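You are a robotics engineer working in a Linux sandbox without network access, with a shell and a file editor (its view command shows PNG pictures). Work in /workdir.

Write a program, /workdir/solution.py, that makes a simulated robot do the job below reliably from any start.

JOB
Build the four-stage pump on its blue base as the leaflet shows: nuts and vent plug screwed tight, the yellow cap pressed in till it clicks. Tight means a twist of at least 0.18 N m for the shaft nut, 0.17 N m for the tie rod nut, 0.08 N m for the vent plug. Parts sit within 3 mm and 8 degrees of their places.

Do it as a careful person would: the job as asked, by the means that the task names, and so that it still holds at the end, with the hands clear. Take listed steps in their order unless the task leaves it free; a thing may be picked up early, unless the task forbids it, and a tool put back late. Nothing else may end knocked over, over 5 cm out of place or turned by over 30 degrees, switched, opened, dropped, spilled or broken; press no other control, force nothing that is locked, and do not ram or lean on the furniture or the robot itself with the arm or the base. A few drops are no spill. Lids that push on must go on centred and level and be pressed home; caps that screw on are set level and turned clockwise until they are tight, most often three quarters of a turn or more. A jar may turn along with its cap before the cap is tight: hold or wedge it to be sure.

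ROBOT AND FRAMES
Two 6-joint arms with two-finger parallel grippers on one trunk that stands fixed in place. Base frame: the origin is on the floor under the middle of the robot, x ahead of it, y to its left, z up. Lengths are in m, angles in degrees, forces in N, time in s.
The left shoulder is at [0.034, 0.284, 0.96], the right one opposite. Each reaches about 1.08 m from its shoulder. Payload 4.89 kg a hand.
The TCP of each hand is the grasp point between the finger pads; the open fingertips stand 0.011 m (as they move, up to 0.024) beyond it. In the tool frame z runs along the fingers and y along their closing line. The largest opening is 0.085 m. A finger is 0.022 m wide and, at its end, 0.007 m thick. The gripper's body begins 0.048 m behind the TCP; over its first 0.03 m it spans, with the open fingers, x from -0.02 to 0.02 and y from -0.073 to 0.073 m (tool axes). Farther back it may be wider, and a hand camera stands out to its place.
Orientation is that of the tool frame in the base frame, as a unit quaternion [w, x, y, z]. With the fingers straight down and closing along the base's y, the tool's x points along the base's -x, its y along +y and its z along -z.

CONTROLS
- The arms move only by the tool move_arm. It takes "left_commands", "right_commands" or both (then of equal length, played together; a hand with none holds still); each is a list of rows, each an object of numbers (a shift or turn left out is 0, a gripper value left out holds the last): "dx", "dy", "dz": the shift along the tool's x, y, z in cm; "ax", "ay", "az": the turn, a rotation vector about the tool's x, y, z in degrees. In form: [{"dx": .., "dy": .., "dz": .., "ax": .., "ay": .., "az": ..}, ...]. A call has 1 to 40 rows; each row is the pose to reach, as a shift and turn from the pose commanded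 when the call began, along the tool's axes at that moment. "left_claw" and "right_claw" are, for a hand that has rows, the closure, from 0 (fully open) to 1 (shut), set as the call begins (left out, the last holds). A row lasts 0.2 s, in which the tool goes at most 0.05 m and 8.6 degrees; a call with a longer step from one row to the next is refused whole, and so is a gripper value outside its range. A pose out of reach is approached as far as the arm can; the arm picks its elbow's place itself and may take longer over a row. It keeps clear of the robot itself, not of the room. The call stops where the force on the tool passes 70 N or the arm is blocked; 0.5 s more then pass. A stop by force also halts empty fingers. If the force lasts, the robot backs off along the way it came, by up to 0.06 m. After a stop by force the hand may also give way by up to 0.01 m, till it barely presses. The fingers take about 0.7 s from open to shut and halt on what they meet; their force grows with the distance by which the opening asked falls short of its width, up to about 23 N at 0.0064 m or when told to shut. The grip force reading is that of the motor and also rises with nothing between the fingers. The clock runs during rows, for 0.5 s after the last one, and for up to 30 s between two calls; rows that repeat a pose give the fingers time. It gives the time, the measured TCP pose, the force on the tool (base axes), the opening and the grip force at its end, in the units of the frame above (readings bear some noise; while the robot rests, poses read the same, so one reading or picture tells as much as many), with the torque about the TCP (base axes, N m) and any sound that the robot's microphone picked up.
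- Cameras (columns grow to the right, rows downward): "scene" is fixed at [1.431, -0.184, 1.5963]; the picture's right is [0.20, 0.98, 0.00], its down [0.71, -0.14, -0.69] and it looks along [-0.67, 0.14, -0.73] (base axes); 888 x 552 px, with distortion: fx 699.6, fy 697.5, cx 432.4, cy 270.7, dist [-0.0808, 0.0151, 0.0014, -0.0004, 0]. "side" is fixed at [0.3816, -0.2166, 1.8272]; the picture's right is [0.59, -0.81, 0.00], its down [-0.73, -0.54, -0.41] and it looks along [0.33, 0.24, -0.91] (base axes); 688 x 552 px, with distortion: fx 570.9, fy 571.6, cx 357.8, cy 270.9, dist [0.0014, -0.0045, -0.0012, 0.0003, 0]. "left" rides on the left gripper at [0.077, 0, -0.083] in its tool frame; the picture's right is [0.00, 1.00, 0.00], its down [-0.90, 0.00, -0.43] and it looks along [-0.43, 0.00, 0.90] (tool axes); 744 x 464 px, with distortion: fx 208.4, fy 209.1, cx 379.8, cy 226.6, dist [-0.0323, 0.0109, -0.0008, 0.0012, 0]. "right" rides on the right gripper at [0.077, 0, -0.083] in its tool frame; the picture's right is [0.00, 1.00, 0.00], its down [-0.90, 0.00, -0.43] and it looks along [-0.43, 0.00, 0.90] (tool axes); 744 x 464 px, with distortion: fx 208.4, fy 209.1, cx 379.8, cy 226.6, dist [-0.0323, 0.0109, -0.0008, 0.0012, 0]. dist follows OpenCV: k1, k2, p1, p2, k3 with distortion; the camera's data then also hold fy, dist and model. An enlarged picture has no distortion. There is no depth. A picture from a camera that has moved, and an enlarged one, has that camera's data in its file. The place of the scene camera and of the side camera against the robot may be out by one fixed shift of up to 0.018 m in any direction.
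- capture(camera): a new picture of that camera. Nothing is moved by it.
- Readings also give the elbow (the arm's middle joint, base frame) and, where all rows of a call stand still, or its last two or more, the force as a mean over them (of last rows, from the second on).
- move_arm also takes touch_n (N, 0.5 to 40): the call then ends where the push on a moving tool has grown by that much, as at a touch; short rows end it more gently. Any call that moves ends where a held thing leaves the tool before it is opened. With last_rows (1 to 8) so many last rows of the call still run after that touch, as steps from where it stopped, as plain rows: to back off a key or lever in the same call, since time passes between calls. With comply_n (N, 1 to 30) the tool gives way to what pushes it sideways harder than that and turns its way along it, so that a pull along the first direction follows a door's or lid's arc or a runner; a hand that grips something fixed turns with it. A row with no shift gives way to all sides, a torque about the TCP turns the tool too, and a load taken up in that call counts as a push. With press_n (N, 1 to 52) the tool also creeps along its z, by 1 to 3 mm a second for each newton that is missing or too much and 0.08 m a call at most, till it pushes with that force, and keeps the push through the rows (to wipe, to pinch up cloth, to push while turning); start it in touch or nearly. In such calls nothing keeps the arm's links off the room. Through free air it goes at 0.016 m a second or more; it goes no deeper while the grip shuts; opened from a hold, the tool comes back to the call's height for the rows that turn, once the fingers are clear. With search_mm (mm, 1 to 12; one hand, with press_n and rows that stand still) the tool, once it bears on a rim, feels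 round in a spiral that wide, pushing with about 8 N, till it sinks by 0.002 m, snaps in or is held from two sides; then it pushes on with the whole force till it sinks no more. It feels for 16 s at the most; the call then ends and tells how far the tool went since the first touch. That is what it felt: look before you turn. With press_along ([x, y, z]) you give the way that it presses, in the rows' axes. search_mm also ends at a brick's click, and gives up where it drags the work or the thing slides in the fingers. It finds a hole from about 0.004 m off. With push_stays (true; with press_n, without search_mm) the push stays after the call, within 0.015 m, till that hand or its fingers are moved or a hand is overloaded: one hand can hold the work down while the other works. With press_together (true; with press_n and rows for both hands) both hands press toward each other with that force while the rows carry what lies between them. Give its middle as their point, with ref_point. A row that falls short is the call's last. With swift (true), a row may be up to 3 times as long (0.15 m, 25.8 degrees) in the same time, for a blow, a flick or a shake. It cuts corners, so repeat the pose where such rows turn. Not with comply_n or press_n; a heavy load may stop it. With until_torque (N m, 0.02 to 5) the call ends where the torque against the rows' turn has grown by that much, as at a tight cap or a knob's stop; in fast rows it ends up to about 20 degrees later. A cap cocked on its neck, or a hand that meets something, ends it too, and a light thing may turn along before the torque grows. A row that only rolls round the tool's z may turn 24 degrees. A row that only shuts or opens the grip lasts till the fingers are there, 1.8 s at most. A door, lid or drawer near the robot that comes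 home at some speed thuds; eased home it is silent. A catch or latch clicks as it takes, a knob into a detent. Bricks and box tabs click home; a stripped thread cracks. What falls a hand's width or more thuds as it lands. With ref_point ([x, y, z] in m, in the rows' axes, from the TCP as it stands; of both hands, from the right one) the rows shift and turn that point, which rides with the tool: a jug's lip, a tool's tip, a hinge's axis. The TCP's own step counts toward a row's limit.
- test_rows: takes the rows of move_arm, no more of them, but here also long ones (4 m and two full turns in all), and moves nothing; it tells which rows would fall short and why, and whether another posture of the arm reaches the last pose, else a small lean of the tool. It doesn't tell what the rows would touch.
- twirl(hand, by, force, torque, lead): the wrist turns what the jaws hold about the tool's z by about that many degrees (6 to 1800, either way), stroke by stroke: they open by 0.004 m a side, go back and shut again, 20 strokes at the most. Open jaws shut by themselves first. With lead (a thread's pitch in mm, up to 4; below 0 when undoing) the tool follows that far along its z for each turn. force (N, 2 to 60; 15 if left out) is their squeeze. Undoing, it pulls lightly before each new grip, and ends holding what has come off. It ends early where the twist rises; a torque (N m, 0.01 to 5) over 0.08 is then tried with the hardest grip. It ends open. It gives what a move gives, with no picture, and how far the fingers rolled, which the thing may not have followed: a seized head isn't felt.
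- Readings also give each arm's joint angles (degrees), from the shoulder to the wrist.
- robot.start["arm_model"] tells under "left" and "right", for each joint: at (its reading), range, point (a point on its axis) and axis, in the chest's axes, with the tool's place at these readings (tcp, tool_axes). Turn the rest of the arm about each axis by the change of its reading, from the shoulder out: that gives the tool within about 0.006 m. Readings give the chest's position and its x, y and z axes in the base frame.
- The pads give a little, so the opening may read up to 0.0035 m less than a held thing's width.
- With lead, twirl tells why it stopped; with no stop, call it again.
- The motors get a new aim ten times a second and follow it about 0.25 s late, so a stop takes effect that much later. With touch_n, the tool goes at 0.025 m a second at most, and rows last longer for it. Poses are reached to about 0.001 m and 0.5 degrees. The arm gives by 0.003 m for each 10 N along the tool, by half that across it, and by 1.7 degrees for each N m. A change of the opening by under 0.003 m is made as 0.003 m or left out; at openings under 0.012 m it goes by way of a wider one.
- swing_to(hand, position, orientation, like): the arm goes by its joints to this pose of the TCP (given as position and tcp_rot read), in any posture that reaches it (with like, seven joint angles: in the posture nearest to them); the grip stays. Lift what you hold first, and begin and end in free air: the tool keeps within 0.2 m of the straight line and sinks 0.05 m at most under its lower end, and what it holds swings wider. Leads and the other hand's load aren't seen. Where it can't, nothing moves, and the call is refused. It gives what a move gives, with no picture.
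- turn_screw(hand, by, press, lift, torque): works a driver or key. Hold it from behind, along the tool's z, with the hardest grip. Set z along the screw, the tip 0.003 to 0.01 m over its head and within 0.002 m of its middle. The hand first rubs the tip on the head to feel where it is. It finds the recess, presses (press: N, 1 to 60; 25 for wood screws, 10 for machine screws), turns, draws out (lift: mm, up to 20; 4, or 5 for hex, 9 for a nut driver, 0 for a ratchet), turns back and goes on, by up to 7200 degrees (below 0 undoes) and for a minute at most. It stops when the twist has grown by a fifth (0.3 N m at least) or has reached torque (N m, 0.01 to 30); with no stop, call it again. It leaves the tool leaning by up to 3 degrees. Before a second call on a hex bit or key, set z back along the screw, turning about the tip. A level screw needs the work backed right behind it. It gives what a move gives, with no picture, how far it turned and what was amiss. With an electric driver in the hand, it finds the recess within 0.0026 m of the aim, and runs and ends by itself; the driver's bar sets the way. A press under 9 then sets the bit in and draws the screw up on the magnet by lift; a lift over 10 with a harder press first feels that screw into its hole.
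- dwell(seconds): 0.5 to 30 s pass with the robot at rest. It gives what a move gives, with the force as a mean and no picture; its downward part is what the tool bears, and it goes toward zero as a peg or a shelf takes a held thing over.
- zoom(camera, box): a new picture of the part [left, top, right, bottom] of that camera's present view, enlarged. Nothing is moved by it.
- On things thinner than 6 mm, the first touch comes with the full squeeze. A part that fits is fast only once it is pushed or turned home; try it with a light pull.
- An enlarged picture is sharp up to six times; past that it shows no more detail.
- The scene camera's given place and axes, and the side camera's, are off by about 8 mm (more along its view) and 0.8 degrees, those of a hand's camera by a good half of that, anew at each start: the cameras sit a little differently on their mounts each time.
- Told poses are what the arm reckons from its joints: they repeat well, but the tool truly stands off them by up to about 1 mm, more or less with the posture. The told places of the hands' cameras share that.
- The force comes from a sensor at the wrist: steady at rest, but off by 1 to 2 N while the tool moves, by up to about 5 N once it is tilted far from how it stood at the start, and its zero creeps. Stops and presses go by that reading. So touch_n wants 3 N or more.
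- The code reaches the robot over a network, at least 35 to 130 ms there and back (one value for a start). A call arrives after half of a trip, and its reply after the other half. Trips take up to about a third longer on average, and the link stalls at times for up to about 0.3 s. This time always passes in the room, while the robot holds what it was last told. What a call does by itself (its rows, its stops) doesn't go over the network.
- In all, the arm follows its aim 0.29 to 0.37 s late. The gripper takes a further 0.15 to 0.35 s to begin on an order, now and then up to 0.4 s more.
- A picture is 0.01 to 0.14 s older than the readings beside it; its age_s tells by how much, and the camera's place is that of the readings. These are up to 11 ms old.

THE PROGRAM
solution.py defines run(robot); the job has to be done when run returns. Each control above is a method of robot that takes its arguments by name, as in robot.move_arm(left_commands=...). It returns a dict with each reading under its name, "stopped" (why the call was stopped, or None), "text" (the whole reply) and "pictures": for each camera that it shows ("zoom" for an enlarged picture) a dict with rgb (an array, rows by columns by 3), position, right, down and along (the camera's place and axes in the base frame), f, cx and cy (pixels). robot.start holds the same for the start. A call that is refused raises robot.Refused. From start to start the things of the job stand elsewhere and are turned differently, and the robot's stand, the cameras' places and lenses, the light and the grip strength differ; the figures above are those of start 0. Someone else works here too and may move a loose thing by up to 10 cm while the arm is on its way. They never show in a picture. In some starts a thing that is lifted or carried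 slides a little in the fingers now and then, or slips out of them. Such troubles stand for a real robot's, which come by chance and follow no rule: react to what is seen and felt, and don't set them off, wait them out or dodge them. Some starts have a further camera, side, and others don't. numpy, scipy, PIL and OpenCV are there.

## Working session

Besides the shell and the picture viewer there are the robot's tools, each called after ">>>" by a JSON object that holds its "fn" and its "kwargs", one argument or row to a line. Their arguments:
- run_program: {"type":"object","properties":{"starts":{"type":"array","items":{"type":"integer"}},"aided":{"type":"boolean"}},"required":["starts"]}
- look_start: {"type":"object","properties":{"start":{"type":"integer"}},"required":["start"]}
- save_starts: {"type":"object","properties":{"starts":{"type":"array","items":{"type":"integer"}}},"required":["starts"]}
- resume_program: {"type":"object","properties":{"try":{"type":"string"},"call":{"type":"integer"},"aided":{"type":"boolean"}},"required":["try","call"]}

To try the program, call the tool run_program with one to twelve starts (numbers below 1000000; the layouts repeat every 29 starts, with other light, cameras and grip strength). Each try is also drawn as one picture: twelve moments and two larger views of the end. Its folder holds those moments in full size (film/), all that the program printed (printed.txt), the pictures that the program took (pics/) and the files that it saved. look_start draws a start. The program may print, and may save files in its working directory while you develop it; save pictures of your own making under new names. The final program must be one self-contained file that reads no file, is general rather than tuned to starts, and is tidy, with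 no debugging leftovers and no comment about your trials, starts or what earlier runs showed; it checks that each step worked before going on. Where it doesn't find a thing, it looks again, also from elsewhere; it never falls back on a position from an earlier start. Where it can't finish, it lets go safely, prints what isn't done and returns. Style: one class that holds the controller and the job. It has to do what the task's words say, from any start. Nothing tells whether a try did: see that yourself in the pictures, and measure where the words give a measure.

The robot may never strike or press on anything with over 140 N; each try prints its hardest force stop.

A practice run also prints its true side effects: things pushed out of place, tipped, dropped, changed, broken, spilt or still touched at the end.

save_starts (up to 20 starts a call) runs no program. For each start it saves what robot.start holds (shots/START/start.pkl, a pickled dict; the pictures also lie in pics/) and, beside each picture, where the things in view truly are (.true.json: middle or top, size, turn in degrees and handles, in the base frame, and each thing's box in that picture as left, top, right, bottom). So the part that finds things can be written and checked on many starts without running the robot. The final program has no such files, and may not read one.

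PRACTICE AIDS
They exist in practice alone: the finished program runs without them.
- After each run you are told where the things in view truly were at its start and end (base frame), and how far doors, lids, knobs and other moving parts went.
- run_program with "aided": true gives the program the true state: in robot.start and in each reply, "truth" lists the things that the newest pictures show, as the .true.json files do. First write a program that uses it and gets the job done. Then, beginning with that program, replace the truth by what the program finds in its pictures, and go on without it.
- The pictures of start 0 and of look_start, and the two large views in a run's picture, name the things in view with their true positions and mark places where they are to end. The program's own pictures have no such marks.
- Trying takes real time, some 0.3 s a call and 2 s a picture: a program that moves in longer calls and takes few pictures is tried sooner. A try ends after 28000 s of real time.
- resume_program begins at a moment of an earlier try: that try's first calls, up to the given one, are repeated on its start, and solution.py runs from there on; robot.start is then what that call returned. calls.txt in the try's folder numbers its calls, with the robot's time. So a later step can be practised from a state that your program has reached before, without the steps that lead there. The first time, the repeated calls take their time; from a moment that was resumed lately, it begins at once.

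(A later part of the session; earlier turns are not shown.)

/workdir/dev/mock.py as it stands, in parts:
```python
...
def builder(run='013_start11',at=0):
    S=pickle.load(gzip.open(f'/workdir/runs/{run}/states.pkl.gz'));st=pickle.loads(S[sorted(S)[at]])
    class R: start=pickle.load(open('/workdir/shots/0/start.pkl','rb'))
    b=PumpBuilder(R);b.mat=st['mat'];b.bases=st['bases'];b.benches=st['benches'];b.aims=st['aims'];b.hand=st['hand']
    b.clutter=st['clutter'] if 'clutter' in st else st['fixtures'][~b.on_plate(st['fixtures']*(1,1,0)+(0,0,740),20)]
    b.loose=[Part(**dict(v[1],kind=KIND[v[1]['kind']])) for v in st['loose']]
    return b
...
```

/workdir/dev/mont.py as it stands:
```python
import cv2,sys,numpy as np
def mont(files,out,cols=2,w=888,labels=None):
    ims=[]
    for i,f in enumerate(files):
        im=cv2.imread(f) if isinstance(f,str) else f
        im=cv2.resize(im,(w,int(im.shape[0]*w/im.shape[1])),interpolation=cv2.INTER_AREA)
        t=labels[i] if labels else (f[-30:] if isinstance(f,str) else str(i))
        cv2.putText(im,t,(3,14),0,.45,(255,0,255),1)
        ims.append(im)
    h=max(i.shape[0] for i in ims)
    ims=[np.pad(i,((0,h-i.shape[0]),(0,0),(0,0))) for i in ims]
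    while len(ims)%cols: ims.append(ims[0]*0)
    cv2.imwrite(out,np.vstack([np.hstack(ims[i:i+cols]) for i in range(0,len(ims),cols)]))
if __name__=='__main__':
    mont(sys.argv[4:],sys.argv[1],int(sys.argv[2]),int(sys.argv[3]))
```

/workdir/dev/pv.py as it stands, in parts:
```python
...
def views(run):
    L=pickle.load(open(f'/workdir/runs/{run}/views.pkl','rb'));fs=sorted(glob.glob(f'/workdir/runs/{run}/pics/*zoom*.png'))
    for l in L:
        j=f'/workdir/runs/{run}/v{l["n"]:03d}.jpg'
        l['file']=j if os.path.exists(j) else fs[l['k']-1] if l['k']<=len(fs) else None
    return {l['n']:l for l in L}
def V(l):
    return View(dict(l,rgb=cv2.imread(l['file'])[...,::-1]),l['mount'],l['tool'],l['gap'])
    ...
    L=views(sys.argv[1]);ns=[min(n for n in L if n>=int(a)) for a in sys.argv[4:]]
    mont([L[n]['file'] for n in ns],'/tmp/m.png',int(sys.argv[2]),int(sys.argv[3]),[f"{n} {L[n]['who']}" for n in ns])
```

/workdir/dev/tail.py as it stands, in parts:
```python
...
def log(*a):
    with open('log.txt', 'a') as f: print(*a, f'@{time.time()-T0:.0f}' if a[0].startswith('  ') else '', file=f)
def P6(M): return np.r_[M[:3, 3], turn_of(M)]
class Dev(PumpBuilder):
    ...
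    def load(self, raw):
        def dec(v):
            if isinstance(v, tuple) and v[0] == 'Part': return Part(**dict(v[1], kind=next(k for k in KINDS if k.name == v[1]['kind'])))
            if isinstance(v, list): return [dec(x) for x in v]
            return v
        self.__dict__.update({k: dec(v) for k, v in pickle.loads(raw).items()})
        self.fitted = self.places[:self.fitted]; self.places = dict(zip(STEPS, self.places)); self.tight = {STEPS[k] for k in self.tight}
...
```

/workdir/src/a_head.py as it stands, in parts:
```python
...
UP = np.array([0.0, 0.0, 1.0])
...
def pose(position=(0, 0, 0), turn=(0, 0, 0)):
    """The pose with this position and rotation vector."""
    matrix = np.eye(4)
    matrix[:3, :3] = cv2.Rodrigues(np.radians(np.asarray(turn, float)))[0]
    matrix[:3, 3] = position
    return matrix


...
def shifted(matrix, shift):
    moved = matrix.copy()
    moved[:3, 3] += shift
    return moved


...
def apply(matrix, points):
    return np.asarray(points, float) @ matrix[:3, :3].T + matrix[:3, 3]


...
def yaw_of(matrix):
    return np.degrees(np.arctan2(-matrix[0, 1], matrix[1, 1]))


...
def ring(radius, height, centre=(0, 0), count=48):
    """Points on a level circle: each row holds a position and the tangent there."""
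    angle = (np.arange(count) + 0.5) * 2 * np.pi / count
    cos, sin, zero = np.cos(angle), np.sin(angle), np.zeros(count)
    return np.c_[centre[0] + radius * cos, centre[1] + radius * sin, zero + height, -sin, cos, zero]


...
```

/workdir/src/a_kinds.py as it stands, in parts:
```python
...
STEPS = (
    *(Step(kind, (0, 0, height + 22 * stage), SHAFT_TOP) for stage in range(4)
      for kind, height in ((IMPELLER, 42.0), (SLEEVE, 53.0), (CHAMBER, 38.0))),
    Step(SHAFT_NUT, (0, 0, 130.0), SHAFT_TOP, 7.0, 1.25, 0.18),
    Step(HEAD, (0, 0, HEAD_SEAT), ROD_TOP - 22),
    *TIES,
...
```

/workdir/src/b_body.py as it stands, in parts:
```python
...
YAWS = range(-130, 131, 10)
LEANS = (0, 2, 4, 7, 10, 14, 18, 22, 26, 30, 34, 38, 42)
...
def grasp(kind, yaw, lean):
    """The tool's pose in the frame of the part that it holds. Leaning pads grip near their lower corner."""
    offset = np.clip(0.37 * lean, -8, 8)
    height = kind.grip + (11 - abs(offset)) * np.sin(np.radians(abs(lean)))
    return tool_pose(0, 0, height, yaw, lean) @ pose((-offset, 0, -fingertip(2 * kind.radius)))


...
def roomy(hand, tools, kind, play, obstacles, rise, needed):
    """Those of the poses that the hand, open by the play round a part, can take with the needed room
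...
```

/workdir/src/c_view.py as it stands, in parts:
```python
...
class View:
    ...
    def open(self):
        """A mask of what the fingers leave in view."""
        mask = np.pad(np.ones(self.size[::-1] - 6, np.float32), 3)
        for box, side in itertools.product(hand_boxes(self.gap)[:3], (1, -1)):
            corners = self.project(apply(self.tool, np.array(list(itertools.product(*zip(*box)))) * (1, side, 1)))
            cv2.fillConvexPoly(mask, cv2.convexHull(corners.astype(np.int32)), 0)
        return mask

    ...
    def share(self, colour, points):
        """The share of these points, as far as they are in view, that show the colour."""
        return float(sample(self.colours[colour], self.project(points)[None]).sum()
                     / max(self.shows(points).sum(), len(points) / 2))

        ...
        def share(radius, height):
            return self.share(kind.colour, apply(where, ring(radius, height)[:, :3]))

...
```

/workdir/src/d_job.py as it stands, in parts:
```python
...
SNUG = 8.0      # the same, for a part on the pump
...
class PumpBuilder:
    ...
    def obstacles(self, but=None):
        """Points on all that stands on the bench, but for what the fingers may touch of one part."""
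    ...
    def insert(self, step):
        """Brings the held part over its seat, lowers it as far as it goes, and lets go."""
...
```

```bash
cd /workdir; for s in 1 8 2 3; do echo == $s; grep -E "^(DROP|HITCH|SLID|GLANCE|GAUGE|EXAMINE|Trace)|passed its" runs/016_start$s/log.txt | grep -v "forced drop" | tr -s " " | sed -E "s/([0-9][0-9])\.[0-9]*([] ])/\1\2/g" | cut -c1-120 | head -30; done
```

```text
== 1
DROP chamber call 93 [ -7. -8. 198] 
GAUGE chamber call 100 inf 
EXAMINE chamber call 110 [1104 -348 749] 0 False 
EXAMINE chamber call 116 [886 23 749] 0 True [880 27 771] tilt 91 score 0.55 level 1.6 
GLANCE failed chamber call 137 
GAUGE chamber call 142 inf 
HITCH 2 chamber call 142 Misfit it is not on its seat 
GAUGE chamber call 152 inf 
EXAMINE chamber call 162 [890 -10 749] 0 False 
EXAMINE chamber call 168 [1120 -355 749] 0 False 
EXAMINE chamber call 174 [899 -27 749] 0 False 
EXAMINE chamber call 180 [941 -13 749] 0 False 
EXAMINE chamber call 186 [946 25 749] 0 False 
EXAMINE chamber call 192 [953 2.56 749] 0 False 
EXAMINE chamber call 198 [1065 -340 749] 0 False 
EXAMINE chamber call 204 [1109 -363 749] 0 False 
EXAMINE chamber call 210 [1142 -384 749] 0 False 
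EXAMINE chamber call 220 [731 -58 749] 0 True [739 -51 764] tilt 180 score 0.93 level 0.0 
GLANCE failed chamber call 240 
GAUGE chamber call 245 98 
HITCH 2 chamber call 251 Hitch the fingers did not close on it 
GAUGE chamber call 256 inf 
EXAMINE chamber call 266 [914 50 749] 0 True [906 48 771] tilt 164 score 0.65 level 0.0 
GLANCE failed chamber call 286 
GAUGE chamber call 291 inf 
HITCH 2 chamber call 291 Misfit it is not on its seat 
GAUGE chamber call 301 inf 
EXAMINE chamber call 311 [1123 -357 749] 0 False 
EXAMINE chamber call 317 [888 -31 749] 0 False 
EXAMINE chamber call 323 [918 -10 749] 0 False 
== 8
DROP sleeve call 80 [ 1. 1. 199] 
GAUGE sleeve call 87 0.38 
DROP chamber call 95 [-34 -20 198] 
GAUGE chamber call 102 inf 
EXAMINE chamber call 112 [774 -46 749] 0 True [771 -45 770] tilt 166 score 0.90 level 0.0 
DROP chamber call 162 [ -3. -13 199] 
GAUGE chamber call 169 inf 
EXAMINE chamber call 179 [924 55 749] 0 False 
EXAMINE chamber call 185 [826 281 749] 0 False 
EXAMINE chamber call 191 [1124 302 749] 0 False 
EXAMINE chamber call 202 [1121 -137 749] 0 False 
EXAMINE chamber call 208 [1206 -202 749] 0 False 
EXAMINE chamber call 214 [885 -7.55 749] 0 False 
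EXAMINE chamber call 220 [801 20 749] 0 False 
EXAMINE chamber call 226 [804 -5.22 749] 0 False 
EXAMINE chamber call 232 [1053 -126 749] 0 False 
EXAMINE chamber call 238 [1091 -147 749] 0 False 
EXAMINE chamber call 244 [1186 -212 749] 0 False 
EXAMINE chamber call 254 [1259 -63 749] 0 False 
EXAMINE chamber call 260 [1224 356 749] 0 False 
EXAMINE chamber call 266 [1254 391 749] 0 False 
EXAMINE chamber call 272 [927 135 749] 0 False 
EXAMINE chamber call 278 [1240 -90 749] 0 False 
EXAMINE chamber call 284 [878 130 749] 0 False 
EXAMINE chamber call 290 [1277 401 749] 0 False 
EXAMINE chamber call 296 [ 778 -312 749] 0 False 
EXAMINE chamber call 306 [959 35 749] 0 False 
EXAMINE chamber call 312 [963 51 749] 0 False 
EXAMINE chamber call 318 [ 772 -303 749] 0 False 
GLANCE failed chamber call 339 
== 2
HITCH 0 impeller call 66 Hitch the fingers did not close on it 
DROP impeller call 73 [ 31 52 197] 
EXAMINE impeller call 85 [886 148 749] 0 True [881 149 752] tilt 0 score 0.84 level 13 
DROP sleeve call 110 [-10 1. 173] 
GAUGE sleeve call 117 inf 
EXAMINE sleeve call 127 [1003 35 749] 0 False 
EXAMINE sleeve call 137 [1072 266 749] 0 False 
EXAMINE sleeve call 149 [618 95 749] 0 True [618 89 747] tilt 90 score 0.98 level 0.0 
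 151 t376 pick l 7 [908.5, 105.2, 848.7, -89.7, 0.2] F[-0.3, 0.4, 1.1] T0.0 gap 85 stops so far: 1, the hardest at 132 N
HITCH 1 sleeve call 151 Misfit stopped in row 7 (left hand): the force on the tool passed its limit at 132 N (the readin
 158 t395 pick l 27 [910.0, 107.9, 838.3, -88.9, 0.9] F[7.1, -3.8, 1.9] T0.3 gap 84 stops so far: 2, the hardest at 132 
HITCH 1 sleeve call 158 Misfit stopped in row 27 (left hand): the force on the tool passed its limit at 124 N (the readi
DROP chamber call 185 [ -1. -1. 198] 
GAUGE chamber call 192 2.13 
HITCH 2 chamber call 192 Hitch no hand reaches it 
GAUGE chamber call 196 2.17 
HITCH 2 chamber call 196 Hitch no hand reaches it 
GAUGE chamber call 200 2.4 
HITCH 2 chamber call 200 Hitch no hand reaches it 
GAUGE chamber call 204 2.49 
HITCH 2 chamber call 204 Hitch no hand reaches it 
GAUGE chamber call 208 2.34 
HITCH 2 chamber call 208 Hitch no hand reaches it 
GAUGE chamber call 212 2.77 
HITCH 2 chamber call 212 Hitch no hand reaches it 
GAUGE chamber call 216 2.43 
HITCH 2 chamber call 216 Hitch no hand reaches it 
== 3
DROP impeller call 67 [-60 37 178] 
EXAMINE impeller call 79 [780 88 749] 0 True [780 89 749] tilt 24 score 0.92 level 0.0 
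DROP sleeve call 100 [ -9. -1. 174] 
GAUGE sleeve call 107 0.73 
DROP impeller call 128 [ -1. 2. 197] 
GAUGE impeller call 135 0.07 
DROP sleeve call 143 [-14 16 174] 
GAUGE sleeve call 150 -0.15 
GLANCE failed chamber call 165 
GAUGE chamber call 170 17 
GAUGE chamber call 182 inf 
HITCH 5 chamber call 182 Misfit it is not on its seat 
GAUGE chamber call 192 inf 
EXAMINE chamber call 204 [1116 -152 749] 0 False 
EXAMINE chamber call 210 [1206 -217 749] 0 False 
EXAMINE chamber call 216 [878 20 749] 0 False 
EXAMINE chamber call 222 [820 -4.91 749] 0 False 
EXAMINE chamber call 228 [1123 296 749] 0 False 
EXAMINE chamber call 234 [1144 303 749] 0 False 
EXAMINE chamber call 240 [1051 -133 749] 0 False 
EXAMINE chamber call 246 [1088 -154 749] 0 False 
EXAMINE chamber call 252 [1189 -191 749] 0 False 
EXAMINE chamber call 258 [1189 -226 749] 0 False 
EXAMINE chamber call 268 [1248 -40 749] 0 False 
EXAMINE chamber call 274 [1218 349 749] 0 False 
EXAMINE chamber call 280 [1298 399 749] 0 False 
EXAMINE chamber call 286 [ 788 -300 749] 0 False 
EXAMINE chamber call 292 [813 91 749] 0 False 
EXAMINE chamber call 298 [1277 -67 749] 0 False 
EXAMINE chamber call 304 [1277 -13 749] 0 False 
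```

```bash
cd /workdir; cat > dev/mm.py <<'E'
"""mm.py cols width run:call ..."""
from pv import *
fs=[];ls=[];C={}
for a in sys.argv[3:]:
    if ':' in a: r,a=a.split(':'); r=r.replace('s','_start'); C[r]=C.get(r) or views(r)
    n=min(n for n in C[r] if n>=int(a)); fs.append(C[r][n]['file']); ls.append(f"{r} {n} {C[r][n]['who']}")
mont(fs,'/tmp/m.png',int(sys.argv[1]),int(sys.argv[2]),ls)
E
python3 dev/mm.py 4 480 016s1:98 100 016s8:167 169 016s2:190 192 016s3:148 150
```

```text
(no output)
```

View /tmp/m.png

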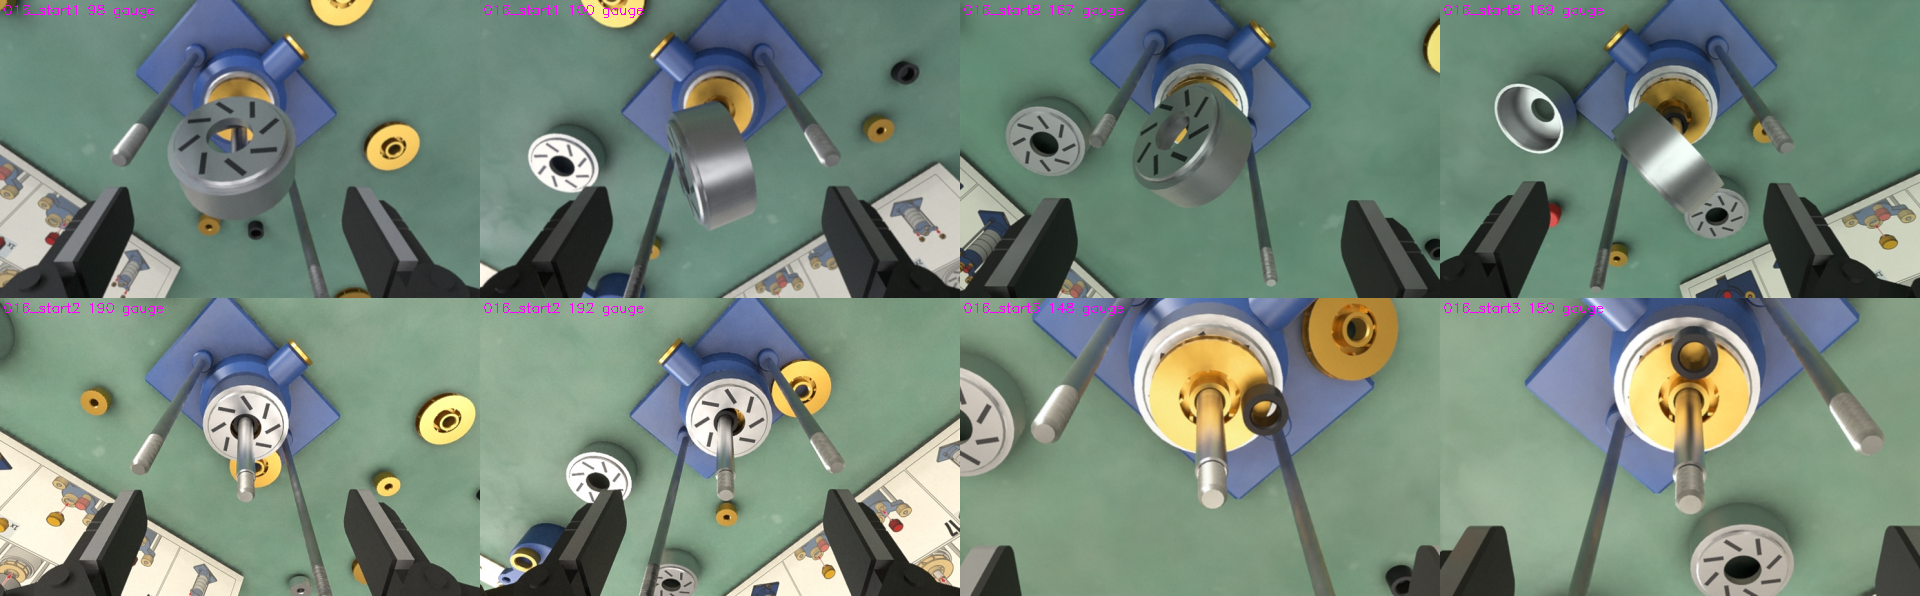

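```bash
cd /workdir; for s in 1 8; do grep -B7 -A1 "in the way" runs/016_start$s/log.txt | cut -c1-170 | head -24; echo; done
```

```text
  328 t771.1 examine r 20  [860.5, -13.0, 908.4, -100.0, -0.1] F[0.2, 0.0, 0.3] T-0.01 gap 85.1 @760
  329 examine zoom @760
EXAMINE chamber call 329 [993.17  31.16 749.77] 0 True [987.85  48.82 739.77] tilt 0 score 0.82 level 0.0 
PLAN right chamber [739.31 -51.46 764.85   0.   179.82   0.06] 0.93 take [-40.    37.82] goal [ 764.41 -155.09  769.88   -0.12  -96.56  -61.85] 
  330 t782.0 pick r 15  [733.2, -46.3, 814.2, -40.1, 37.9] F[-1.2, 0.9, 0.5] T0.04 gap 85.1 @773
  331 t783.3 pick r 1 claw=0.13 [733.2, -46.2, 814.3, -40.1, 37.9] F[-1.1, 0.5, 0.8] T0.05 gap 74.5 @774
  332 pick zoom @775
HITCH 2 chamber call 332 Hitch something is in the way 
STEP 2 chamber at call 332 
PLAN right chamber [739.81 -51.57 764.85  13.96 179.28   0.04] 0.93 take [-40.    37.82] goal [ 764.41 -155.09  769.89   -7.49  -94.93  -55.14] 
  333 t789.8 pick r 6  [733.1, -46.3, 814.3, -40.1, 37.9] F[-1.3, 0.6, 0.4] T0.05 gap 74.5 @782
  334 pick zoom @783
HITCH 2 chamber call 334 Hitch something is in the way 
STEP 2 chamber at call 334 
PLAN right chamber [739.39 -51.65 764.85  27.75 177.67   0.02] 0.93 take [-40.    37.82] goal [ 764.41 -155.09  769.89  -14.6   -92.92  -48.41] 
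  335 t795.6 pick r 6  [733.1, -46.3, 814.3, -40.1, 37.9] F[-1.2, 0.0, 0.4] T0.07 gap 74.5 @789
  336 pick zoom @790
HITCH 2 chamber call 336 Hitch something is in the way 
STEP 2 chamber at call 336 

HITCH 5 chamber call 371 Hitch the fingers did not close on it 
STEP 5 chamber at call 371 
PLAN left chamber [983.7  196.   764.78   0.   179.74  -0.05] 0.76 take [100. -52.] goal [873.   204.05 770.08  76.95  64.28  76.22] 
  372 t936.5 park r 28  [559.8, -519.0, 1020.8, -0.0, 0.1] F[0.5, -0.2, -0.4] T-0.01 gap 74.9 @869
  373 t942.8 pick l 28  [983.5, 205.8, 812.6, 99.9, -51.9] F[0.1, 0.8, -2.8] T-0.02 gap 84.7 @873
  374 t944.2 pick l 1 claw=0.13 [983.3, 205.7, 812.3, 99.9, -51.9] F[0.5, 0.5, -2.9] T-0.07 gap 73.8 @874
  375 pick zoom @874
HITCH 5 chamber call 375 Hitch something is in the way 
STEP 5 chamber at call 375 
PLAN left chamber [983.38 195.64 765.09  14.   179.19  -0.08] 0.76 take [100. -52.] goal [889.   220.05 770.11  83.38  59.29  82.59] 
  376 t948.1 pick l 6  [982.3, 205.5, 811.7, 100.1, -51.9] F[0.9, 0.7, -2.9] T-0.12 gap 73.8 @878
  377 pick zoom @879
HITCH 5 chamber call 377 Hitch something is in the way 
STEP 5 chamber at call 377 
PLAN left chamber [983.44 195.65 765.09  27.81 177.58  -0.11] 0.76 take [100. -52.] goal [889.   220.04 770.13  89.64  53.84  88.79] 
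  378 t951.6 pick l 6  [982.3, 205.5, 811.7, 100.1, -51.9] F[1.0, 1.0, -2.6] T-0.13 gap 73.8 @882
  379 pick zoom @883
HITCH 5 chamber call 379 Hitch something is in the way 
STEP 5 chamber at call 379 
```

```bash
cd /workdir/dev; cat > ev10.py <<'E'
from pv import *
import collections
R=collections.defaultdict(list)
for d in sorted(glob.glob('/workdir/runs/01[456]_*')):
    run=d.split('/')[-1]
    if not os.path.exists(d+'/views.pkl'): continue
    L=views(run)
    for n,l in L.items():
        if l['who'] not in('glance','gauge') or l['step']>=18 or not l['file']: continue
        if run.startswith('016') and n>200: continue
        st=STEPS[l['step']];k=st.kind;v=V(l)
        seat=l['base']@pose(st.seat)
        s=max(v.share(k.colour,apply(shifted(seat,h*UP),ring(*k.face)[:,:3])) for h in {0,st.rest})
        R[k.name,l['who']].append((round(s,2),run[1:3]+'s'+run[9:],n))
for k,r in sorted(R.items()):
    r.sort();print(k,len(r),'median',r[len(r)//2][0],r[:14 if k[1]=='gauge' else 5])
E
python3 ev10.py
```

```text
('cap', 'glance') 12 median 1.0 [(1.0, '15s11', 512), (1.0, '15s11', 520), (1.0, '15s12', 524), (1.0, '15s12', 537), (1.0, '15s16', 560)]
('chamber', 'gauge') 26 median 0.57 [(0.11, '16s5', 100), (0.13, '16s8', 102), (0.14, '16s5', 102), (0.15, '16s8', 100), (0.28, '16s18', 178), (0.28, '16s18', 180), (0.35, '16s1', 142), (0.35, '16s1', 152), (0.44, '16s1', 100), (0.46, '16s8', 167), (0.47, '16s8', 169), (0.51, '16s1', 98), (0.56, '16s3', 192), (0.57, '16s3', 182)]
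('chamber', 'glance') 32 median 0.94 [(0.46, '16s3', 165), (0.61, '16s1', 137), (0.77, '15s18', 189), (0.82, '15s18', 137), (0.82, '15s3', 176)]
('discharge head', 'glance') 6 median 0.47 [(0.11, '15s11', 318), (0.4, '15s18', 331), (0.4, '15s5', 322), (0.47, '15s3', 302), (0.5, '15s12', 340)]
('impeller', 'gauge') 10 median 0.0 [(0.0, '16s0', 161), (0.0, '16s0', 163), (0.0, '16s4', 72), (0.0, '16s4', 74), (0.0, '16s4', 138), (0.0, '16s4', 140), (0.0, '16s5', 138), (0.0, '16s5', 140), (0.92, '16s3', 135), (0.96, '16s3', 133)]
('impeller', 'glance') 36 median 0.92 [(0.9, '15s12', 72), (0.9, '15s18', 72), (0.9, '15s3', 189), (0.9, '15s5', 74), (0.9, '16s18', 91)]
('shaft nut', 'glance') 12 median 1.0 [(1.0, '15s11', 266), (1.0, '15s11', 305), (1.0, '15s12', 287), (1.0, '15s12', 326), (1.0, '15s16', 270)]
('sleeve', 'gauge') 16 median 0.0 [(0.0, '16s18', 104), (0.0, '16s18', 106), (0.0, '16s2', 115), (0.0, '16s2', 117), (0.0, '16s3', 105), (0.0, '16s3', 107), (0.0, '16s3', 148), (0.0, '16s3', 150), (0.0, '16s4', 110), (0.0, '16s4', 112), (0.0, '16s4', 176), (0.0, '16s4', 178), (0.0, '16s5', 85), (0.0, '16s5', 87)]
('sleeve', 'glance') 29 median 0.74 [(0.46, '15s12', 257), (0.69, '15s12', 137), (0.71, '15s11', 85), (0.71, '15s12', 85), (0.71, '15s16', 85)]
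('tie rod nut', 'glance') 24 median 1.0 [(1.0, '15s11', 331), (1.0, '15s11', 362), (1.0, '15s11', 375), (1.0, '15s11', 406), (1.0, '15s12', 353)]
('vent plug', 'gauge') 2 median 1.0 [(1.0, '15s3', 473), (1.0, '15s3', 475)]
('vent plug', 'glance') 12 median 1.0 [(1.0, '15s11', 456), (1.0, '15s11', 483), (1.0, '15s12', 480), (1.0, '15s12', 507), (1.0, '15s16', 502)]
```

```bash
cd /workdir/dev; sed -i 's/ring(\*k.face)\[:,:3\]/k.points/' ev10.py; python3 ev10.py | cut -c1-420; python3 mm.py 2 700 015s12:257 015s11:318
```

```text
('cap', 'glance') 12 median 0.92 [(0.85, '15s18', 521), (0.87, '15s12', 524), (0.87, '15s16', 560), (0.88, '15s11', 512), (0.9, '15s3', 521)]
('chamber', 'gauge') 26 median 0.59 [(0.08, '16s5', 100), (0.1, '16s8', 100), (0.11, '16s5', 102), (0.11, '16s8', 102), (0.26, '16s1', 152), (0.27, '16s1', 142), (0.31, '16s18', 180), (0.34, '16s18', 178), (0.36, '16s1', 100), (0.48, '16s1', 98), (0.55, '16s1', 150), (0.56, '16s1', 140), (0.56, '16s8', 167), (0.59, '16s3', 182)]
('chamber', 'glance') 32 median 0.65 [(0.44, '16s3', 165), (0.5, '15s3', 176), (0.53, '15s18', 189), (0.55, '15s11', 176), (0.55, '15s3', 137)]
('discharge head', 'glance') 6 median 0.43 [(0.18, '15s11', 318), (0.32, '15s18', 331), (0.38, '15s5', 322), (0.43, '15s16', 363), (0.44, '15s3', 302)]
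('impeller', 'gauge') 10 median 0.09 [(0.0, '16s0', 161), (0.0, '16s0', 163), (0.0, '16s4', 72), (0.0, '16s4', 74), (0.09, '16s5', 138), (0.09, '16s5', 140), (0.1, '16s4', 140), (0.11, '16s4', 138), (0.81, '16s3', 133), (0.83, '16s3', 135)]
('impeller', 'glance') 36 median 0.82 [(0.68, '15s3', 189), (0.7, '15s5', 227), (0.71, '15s16', 229), (0.75, '15s11', 208), (0.75, '15s16', 186)]
('shaft nut', 'glance') 12 median 0.89 [(0.83, '15s3', 249), (0.84, '15s11', 266), (0.84, '15s16', 270), (0.84, '15s5', 270), (0.85, '15s12', 287)]
('sleeve', 'gauge') 16 median 0.0 [(0.0, '16s18', 104), (0.0, '16s18', 106), (0.0, '16s2', 115), (0.0, '16s2', 117), (0.0, '16s3', 105), (0.0, '16s3', 107), (0.0, '16s3', 148), (0.0, '16s3', 150), (0.0, '16s4', 110), (0.0, '16s4', 112), (0.0, '16s4', 176), (0.0, '16s4', 178), (0.0, '16s5', 85), (0.0, '16s5', 87)]
('sleeve', 'glance') 29 median 0.2 [(0.09, '15s3', 85), (0.1, '15s5', 91), (0.11, '15s5', 176), (0.11, '16s0', 134), (0.11, '16s2', 177)]
('tie rod nut', 'glance') 24 median 0.8 [(0.75, '15s12', 429), (0.77, '15s18', 375), (0.78, '15s12', 384), (0.78, '15s16', 407), (0.78, '15s16', 451)]
('vent plug', 'gauge') 2 median 0.89 [(0.87, '15s3', 473), (0.89, '15s3', 475)]
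('vent plug', 'glance') 12 median 0.87 [(0.81, '15s18', 465), (0.85, '15s18', 492), (0.85, '15s3', 470), (0.86, '15s16', 502), (0.86, '15s16', 529)]
```

View /tmp/m.png

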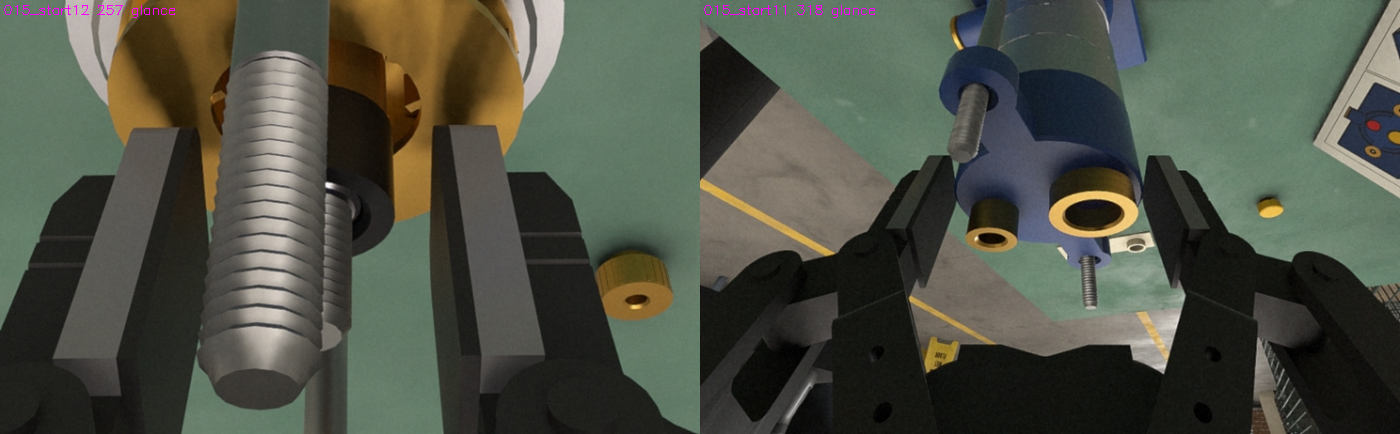

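```bash
cd /workdir/dev; cat > t1.py <<'E'
from mock import *
for run in ('015_start11','015_start18','015_start5'):
    b=builder(run);print(run,P6(b.base))
    for step in STEPS[:7]:
        r=None
        for lean,hand in itertools.product(LEANS+(-10,-20,-30,-40),b.hands):
            where=b.bases[hand]@b.places[step].pose
            if t:=roomy(hand,[where@grasp(step.kind,y,lean) for y in YAWS],step.kind,SNUG,b.obstacles(b.places[step]),5,2.5): r=(hand,lean,[round(yaw_of(x)) for x in t]);break
        print(' ',step.kind.name,step.seat[2],r);b.fitted.append(b.places[step])
E
python3 t1.py; cat ev6.py; python3 - <<'E'
import json,glob
f=glob.glob('/workdir/shots/0/pics/*scene*.true.json')[0];d=json.load(open(f))
print(str(d)[:1500])
E
```

```text
015_start11 [885.65 149.81 740.35   0.     0.    -0.06]
  impeller 42.0 None
  sleeve 53.0 ('left', 38, [0])
  chamber 38.0 None
  impeller 64.0 None
  sleeve 75.0 ('left', 0, [40, -40, 50, -50, 130, -130, 60, -60, 70, -70, 80, -80, 90, -90, 100, -100, 110, -110, 120, -120])
  chamber 60.0 None
  impeller 86.0 ('left', 0, [50, -50, 60, -60, 70, -70, 80, -80, 90, -90, 100, -100, 110, -110, 120, -120, 130, -130, 40, -40])
015_start18 [884.63  98.58 739.98   0.     0.    -0.04]
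  impeller 42.0 None
  sleeve 53.0 ('left', 38, [0])
  chamber 38.0 None
  impeller 64.0 None
  sleeve 75.0 ('left', 0, [40, -40, 50, -50, 130, -130, 60, -60, 70, -70, 80, -80, 90, -90, 100, -100, 110, -110, 120, -120])
  chamber 60.0 None
  impeller 86.0 ('left', 0, [50, -50, 60, -60, 70, -70, 80, -80, 90, -90, 100, -100, 110, -110, 120, -120, 130, -130, 40, -40])
015_start5 [834.65  49.09 739.45   0.     0.    -0.07]
  impeller 42.0 None
  sleeve 53.0 ('left', 38, [0])
  chamber 38.0 None
  impeller 64.0 None
  sleeve 75.0 ('left', 0, [40, -40, 50, -50, 130, -130, 60, -60, 70, -70, 80, -80, 90, -90, 100, -100, 110, -110, 120, -120])
  chamber 60.0 None
  impeller 86.0 ('left', 0, [50, -50, 60, -60, 70, -70, 80, -80, 90, -90, 100, -100, 110, -110, 120, -120, 130, -130, 40, -40])
from pv import *
def cases():
    for s in (16,3,5,8):
        L=views(f'014_start{s}');E=[l for l in L.values() if 'yaw' in l]
        for i in range(0,len(E),3): yield s,E[i:i+3]
def identify(vs,kind,point,bench,verbose=False):
    span=5+kind.radius/2.5
    attitudes=[(0,0),(0,180)]+[(yaw,tilt) for tilt,step in ((45,45),(90,20),(135,45)) for yaw in range(0,360,step)]
    fits=[]
    for yaw,tilt in attitudes:
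        start=kind.lying(point,yaw,tilt); start[2,3]+=bench+2-apply(start,kind.points)[:,2].min()
        fits.append(fit_edges(vs,kind.edges,start,(span,span,span,0,0,0)))
    for keep,spans in ((12,(2.5,2.5,2.5,18,18,0)),(6,(1.5,1.5,1.5,7,7,0))):
        fits=[fit_edges(vs,kind.edges,p,spans) for p,s in sorted(fits,key=lambda f:-f[1])[:keep]]
    out=[(s,tilt_of(p),apply(p,kind.points)[:,2].min()-bench,p) for p,s in fits]
    return sorted(out,key=lambda o:-o[0]*(o[2]>-1.5))
if __name__=='__main__':
  ims=[]
  for s,ls in cases():
    t=time.time();vs=[V(l) for l in ls];l=ls[1];k=KIND[l['kind']]
    o=identify(vs,k,l['P'],l['bench']);print(s,l['n'],k.name,[(round(a,2),round(b),round(c,1)) for a,b,c,_ in o[:5]].__repr__().replace('np.float64',''),round(time.time()-t,1))
    p=o[0][3];v=vs[1];im=cv2.imread(l['file']);P=apply(p,(0,0,k.waist));c=v.project(P);r=(k.radius+10)*v.focal/np.linalg.norm(P-v.eye)
    M=np.array([[r/85,0,c[0]-r],[0,r/85,c[1]-r]]);im=cv2.warpAffine(im,M,(170,170),flags=cv2.WARP_INVERSE_MAP|cv2.INTER_AREA)
    for q in (v.project(apply(p,k.edges(apply(np.linalg.inv(p),v.eye))[:,:3]))-c+r)*85/r: cv2.circle(im,(int(q[0]*8),int(q[1]*8)),5,(255,0,255),-1,cv2.LINE_AA,3)
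    cv2.putText(im,f"{s}/{l['n']} {o[0][0]:.2f}",(2,12),0,0.42,(255,255,255),1);ims.append(im)
  while len(ims)%9: ims.append(ims[0]*0)
  cv2.imwrite('/tmp/m.png',np.vstack([np.hstack(ims[i:i+9]) for i in range(0,len(ims),9)]))
{'time_s': 0.0, 'things': [{'name': 'stage impeller', 'centre': [0.661, -0.101, 0.745], 'size': [0.047, 0.047, 0.011], 'yaw': -108.0, 'tilt': 0, 'foot_top_z': [0.74, 0.751], 'box': [370, 266, 399, 291]}, {'name': 'stage sleeve', 'centre': [0.908, 0.159, 0.745], 'size': [0.017, 0.017, 0.011], 'yaw': -70.0, 'tilt': 0, 'foot_top_z': [0.74, 0.751], 'box': [579, 368, 592, 382]}, {'name': 'stage chamber', 'centre': [0.798, -0.182, 0.752], 'size': [0.06, 0.06, 0.025], 'yaw': 69.0, 'tilt': 0, 'foot_top_z': [0.74, 0.765], 'box': [324, 328, 365, 370]}, {'name': 'stage impeller', 'centre': [1.017, 0.356, 0.745], 'size': [0.047, 0.047, 0.011], 'yaw': 145.0, 'tilt': 0, 'foot_top_z': [0.74, 0.751], 'box': [724, 400, 760, 431]}, {'name': 'stage sleeve', 'centre': [0.654, 0.332, 0.745], 'size': [0.017, 0.017, 0.011], 'yaw': 100.0, 'tilt': 0, 'foot_top_z': [0.74, 0.751], 'box': [624, 236, 635, 247]}, {'name': 'stage chamber', 'centre': [0.787, -0.491, 0.752], 'size': [0.06, 0.06, 0.025], 'yaw': 110.0, 'tilt': 0, 'foot_top_z': [0.74, 0.765], 'box': [109, 353, 156, 397]}, {'name': 'stage impeller', 'centre': [0.833, 0.173, 0.745], 'size': [0.047, 0.047, 0.011], 'yaw': 55.0, 'tilt': 0, 'foot_top_z': [0.74, 0.751], 'box': [562, 321, 594, 348]}, {'name': 'stage sleeve', 'centre': [0.654, 0.002, 0.745], 'size': [0.017, 0.017, 0.011], 'yaw': -180.0, 'tilt': 0, 'foot_top_z': [0.74, 0.751], 'box': [440, 260, 451, 272]}, {'name': 'stage chamber', 'centre': [0.936, 0.081, 0.752], 'size': [0.06, 0.06, 0.
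```

```bash
cd /workdir/dev; cat > ev11.py <<'E'
from pv import *
import re
NAME={'impeller':'stage impeller','sleeve':'stage sleeve','chamber':'stage chamber'}
for d in sorted(glob.glob('/workdir/runs/01[56]_*')):
    run=d.split('/')[-1];L=views(run)
    for line in open(d+'/log.txt'):
        m=re.match(r'EXAMINE (.*) call (\d+) .* True \[(.*)\] (.*)',line)
        if not m: continue
        l=L[int(m[2])];p=np.array(m[3].split(),float)
        T=[t for t in (l['truth'] or []) if t['name']==NAME.get(m[1])] if not isinstance(l['truth'],dict) else [t for t in l['truth']['things'] if t['name']==NAME.get(m[1])]
        t=min(T,key=lambda t:norm(np.array(t['centre'])*1000-p),default=None)
        print(run,m[2],m[1],p.round(),m[4],t and ((np.array(t['centre'])*1000).round(),t['tilt']))
E
python3 ev11.py | cut -c1-150 | awk '!/016_start5 (17|18|20|21|22)/'
```

```text
015_start11 195 impeller [755. 321. 740.] tilt 0 score 0.96 level 0.0  None
015_start12 111 impeller [694. 400. 740.] tilt 0 score 0.96 level 0.0  None
015_start12 156 chamber [727. -17. 740.] tilt 0 score 0.87 level 0.0  None
015_start12 229 impeller [901. 150. 740.] tilt 0 score 0.96 level 0.0  None
015_start16 99 chamber [ 730. -250.  740.] tilt 0 score 0.93 level 0.0  None
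015_start16 118 chamber [ 871. -108.  740.] tilt 0 score 0.94 level 0.0  None
015_start16 329 discharge head [ 825. -323.  750.] tilt 19 score 0.79 level 0.0  None
015_start16 348 discharge head [ 804. -161.  740.] tilt 0 score 0.78 level 0.0  None
015_start16 545 cap [ 801. -326.  743.] tilt 0 score 0.95 level 2.7  None
015_start3 208 sleeve [718. 163. 740.] tilt 0 score 0.97 level 0.0  None
015_start3 356 tie rod nut [640.  53. 740.] tilt 0 score 0.90 level 0.0  None
015_start3 375 tie rod nut [715.  30. 740.] tilt 0 score 0.91 level 0.0  None
015_start5 190 chamber [ 771. -375.  740.] tilt 0 score 0.76 level 0.0  None
016_start0 80 impeller [769. -28. 757.] tilt 45 score 0.89 level 0.0  (array([767., -24., 760.]), 45)
016_start0 121 sleeve [800.  57. 740.] tilt 0 score 0.99 level 0.0  (array([799.,  57., 745.]), 180)
016_start0 173 impeller [731.  41. 740.] tilt 0 score 0.98 level 0.0  (array([731.,  41., 745.]), 0)
016_start0 225 sleeve [930. 204. 740.] tilt 0 score 0.99 level 0.0  (array([930., 204., 745.]), 180)
016_start0 259 chamber [ 802. -140.  747.] tilt 14 score 0.86 level 0.0  (array([ 801., -143.,  759.]), 13)
016_start0 293 impeller [864.  19. 761.] tilt 180 score 0.96 level 10.3  (array([864.,  19., 757.]), 0)
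016_start0 316 impeller [761. 108. 763.] tilt 90 score 0.90 level 0.0  (array([755., 109., 764.]), 90)
016_start1 116 chamber [881.  27. 772.] tilt 91 score 0.55 level 1.6  (array([833.,  -6., 858.]), 68)
016_start1 220 chamber [739. -51. 765.] tilt 180 score 0.93 level 0.0  (array([738., -51., 752.]), 180)
016_start1 266 chamber [906.  48. 771.] tilt 164 score 0.65 level 0.0  (array([902.,  49., 759.]), 163)
016_start1 329 chamber [988.  49. 740.] tilt 0 score 0.82 level 0.0  (array([987.,  50., 752.]), 0)
016_start18 78 impeller [789. 231. 740.] tilt 0 score 0.98 level 0.0  (array([789., 232., 745.]), 0)
016_start18 152 sleeve [858. 272. 740.] tilt 0 score 0.99 level 0.0  (array([858., 273., 745.]), 0)
016_start18 190 chamber [ 827. -197.  765.] tilt 179 score 0.82 level 0.0  None
016_start18 558 impeller [1268.  291.  764.] tilt 107 score 0.51 level 0.0  None
016_start2 85 impeller [882. 150. 753.] tilt 0 score 0.84 level 13.3  (array([881., 150., 757.]), 0)
016_start2 149 sleeve [618.  89. 748.] tilt 90 score 0.98 level 0.0  (array([618.,  95., 749.]), 90)
016_start3 79 impeller [781.  89. 749.] tilt 24 score 0.92 level 0.0  (array([779.,  89., 754.]), 23)
016_start3 344 chamber [994.  63. 740.] tilt 0 score 0.80 level 0.0  (array([994.,  63., 752.]), 0)
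016_start4 84 impeller [806. 132. 767.] tilt 40 score 0.93 level 12.1  (array([803., 134., 771.]), 40)
016_start4 150 impeller [751. 154. 739.] tilt 0 score 0.98 level 0.0  (array([751., 153., 745.]), 0)
016_start4 188 sleeve [710. 132. 748.] tilt 90 score 0.97 level 0.0  (array([705., 133., 749.]), 90)
016_start4 265 impeller [718. 276. 739.] tilt 0 score 0.98 level 0.0  (array([718., 275., 745.]), 0)
016_start4 290 impeller [754. 171. 739.] tilt 0 score 0.97 level 0.0  (array([754., 171., 745.]), 0)
016_start5 112 chamber [765. 299. 770.] tilt 165 score 0.93 level 0.0  None
016_start5 150 impeller [785. 136. 755.] tilt 162 score 0.86 level 1.6  None
016_start5 163 impeller [798. 305. 739.] tilt 0 score 0.54 level 0.0  None
016_start8 112 chamber [771. -45. 770.] tilt 166 score 0.90 level 0.0  (array([773., -43., 758.]), 166)
016_start8 364 chamber [984. 196. 765.] tilt 180 score 0.76 level 0.0  (array([984., 196., 752.]), 180)
016_start8 403 chamber [888. 218. 770.] tilt 90 score 0.75 level 0.0  (array([900., 218., 770.]), 90)
```

```bash
cd /workdir/dev; python3 mm.py 3 560 016s0:289 291 293 016s2:81 83 85; grep -A30 "call 293" ../runs/016_start0/log.txt | grep -v "^  " | cut -c1-170; python3 - <<'E'
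import sys;sys.path.insert(0,'/workdir/dev')
from pv import *
L=views('016_start0')
for n in (289,291,293):
    T=L[n]['truth'];T=T['things'] if isinstance(T,dict) else T
    print([ (t['centre'],t['tilt'],t['foot_top_z']) for t in T if 'impeller' in t['name']])
E
```

```text
EXAMINE impeller call 293 [865.    17.28 750.05] 0 True [863.9   18.63 761.39] tilt 180 score 0.96 level 10.3 
PLAN left impeller [ 863.9    18.63  761.39   68.55 -166.23    0.63] 0.96 take [ 80. -52.] goal [752.35 108.   763.63  27.86  87.73  27.35] 
PLAN left impeller [752.46 107.62 763.61  28.    87.57  27.48] 0.98 take [-0.  0.] goal [688.35 124.01 763.61  28.    87.57  27.48] 
HITCH 6 impeller call 306 Hitch it is no longer where it was 
STEP 6 impeller at call 306 
EXAMINE impeller call 316 [762.56 109.11 750.05] 0 True [760.53 108.25 763.43] tilt 90 score 0.90 level 0.0 
PLAN left impeller [ 760.53  108.25  763.43 -127.28    0.52  126.8 ] 0.90 take [-0.47 38.  ] goal [ 692.    124.01  740.14    0.19    0.16 -100.  ] 
[([0.763, -0.026, 0.76], 43, [0.734, 0.786]), ([0.864, 0.019, 0.757], 0, [0.752, 0.763]), ([0.835, -0.05, 0.809], 0, [0.804, 0.815]), ([0.835, -0.05, 0.787], 0, [0.782, 0.793])]
[([0.763, -0.026, 0.76], 43, [0.734, 0.786]), ([0.864, 0.019, 0.757], 0, [0.752, 0.763]), ([0.835, -0.05, 0.809], 0, [0.804, 0.815]), ([0.835, -0.05, 0.787], 0, [0.782, 0.793])]
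[([0.763, -0.026, 0.76], 43, [0.734, 0.786]), ([0.864, 0.019, 0.757], 0, [0.752, 0.763]), ([0.835, -0.05, 0.809], 0, [0.804, 0.815]), ([0.835, -0.05, 0.787], 0, [0.782, 0.793])]
```

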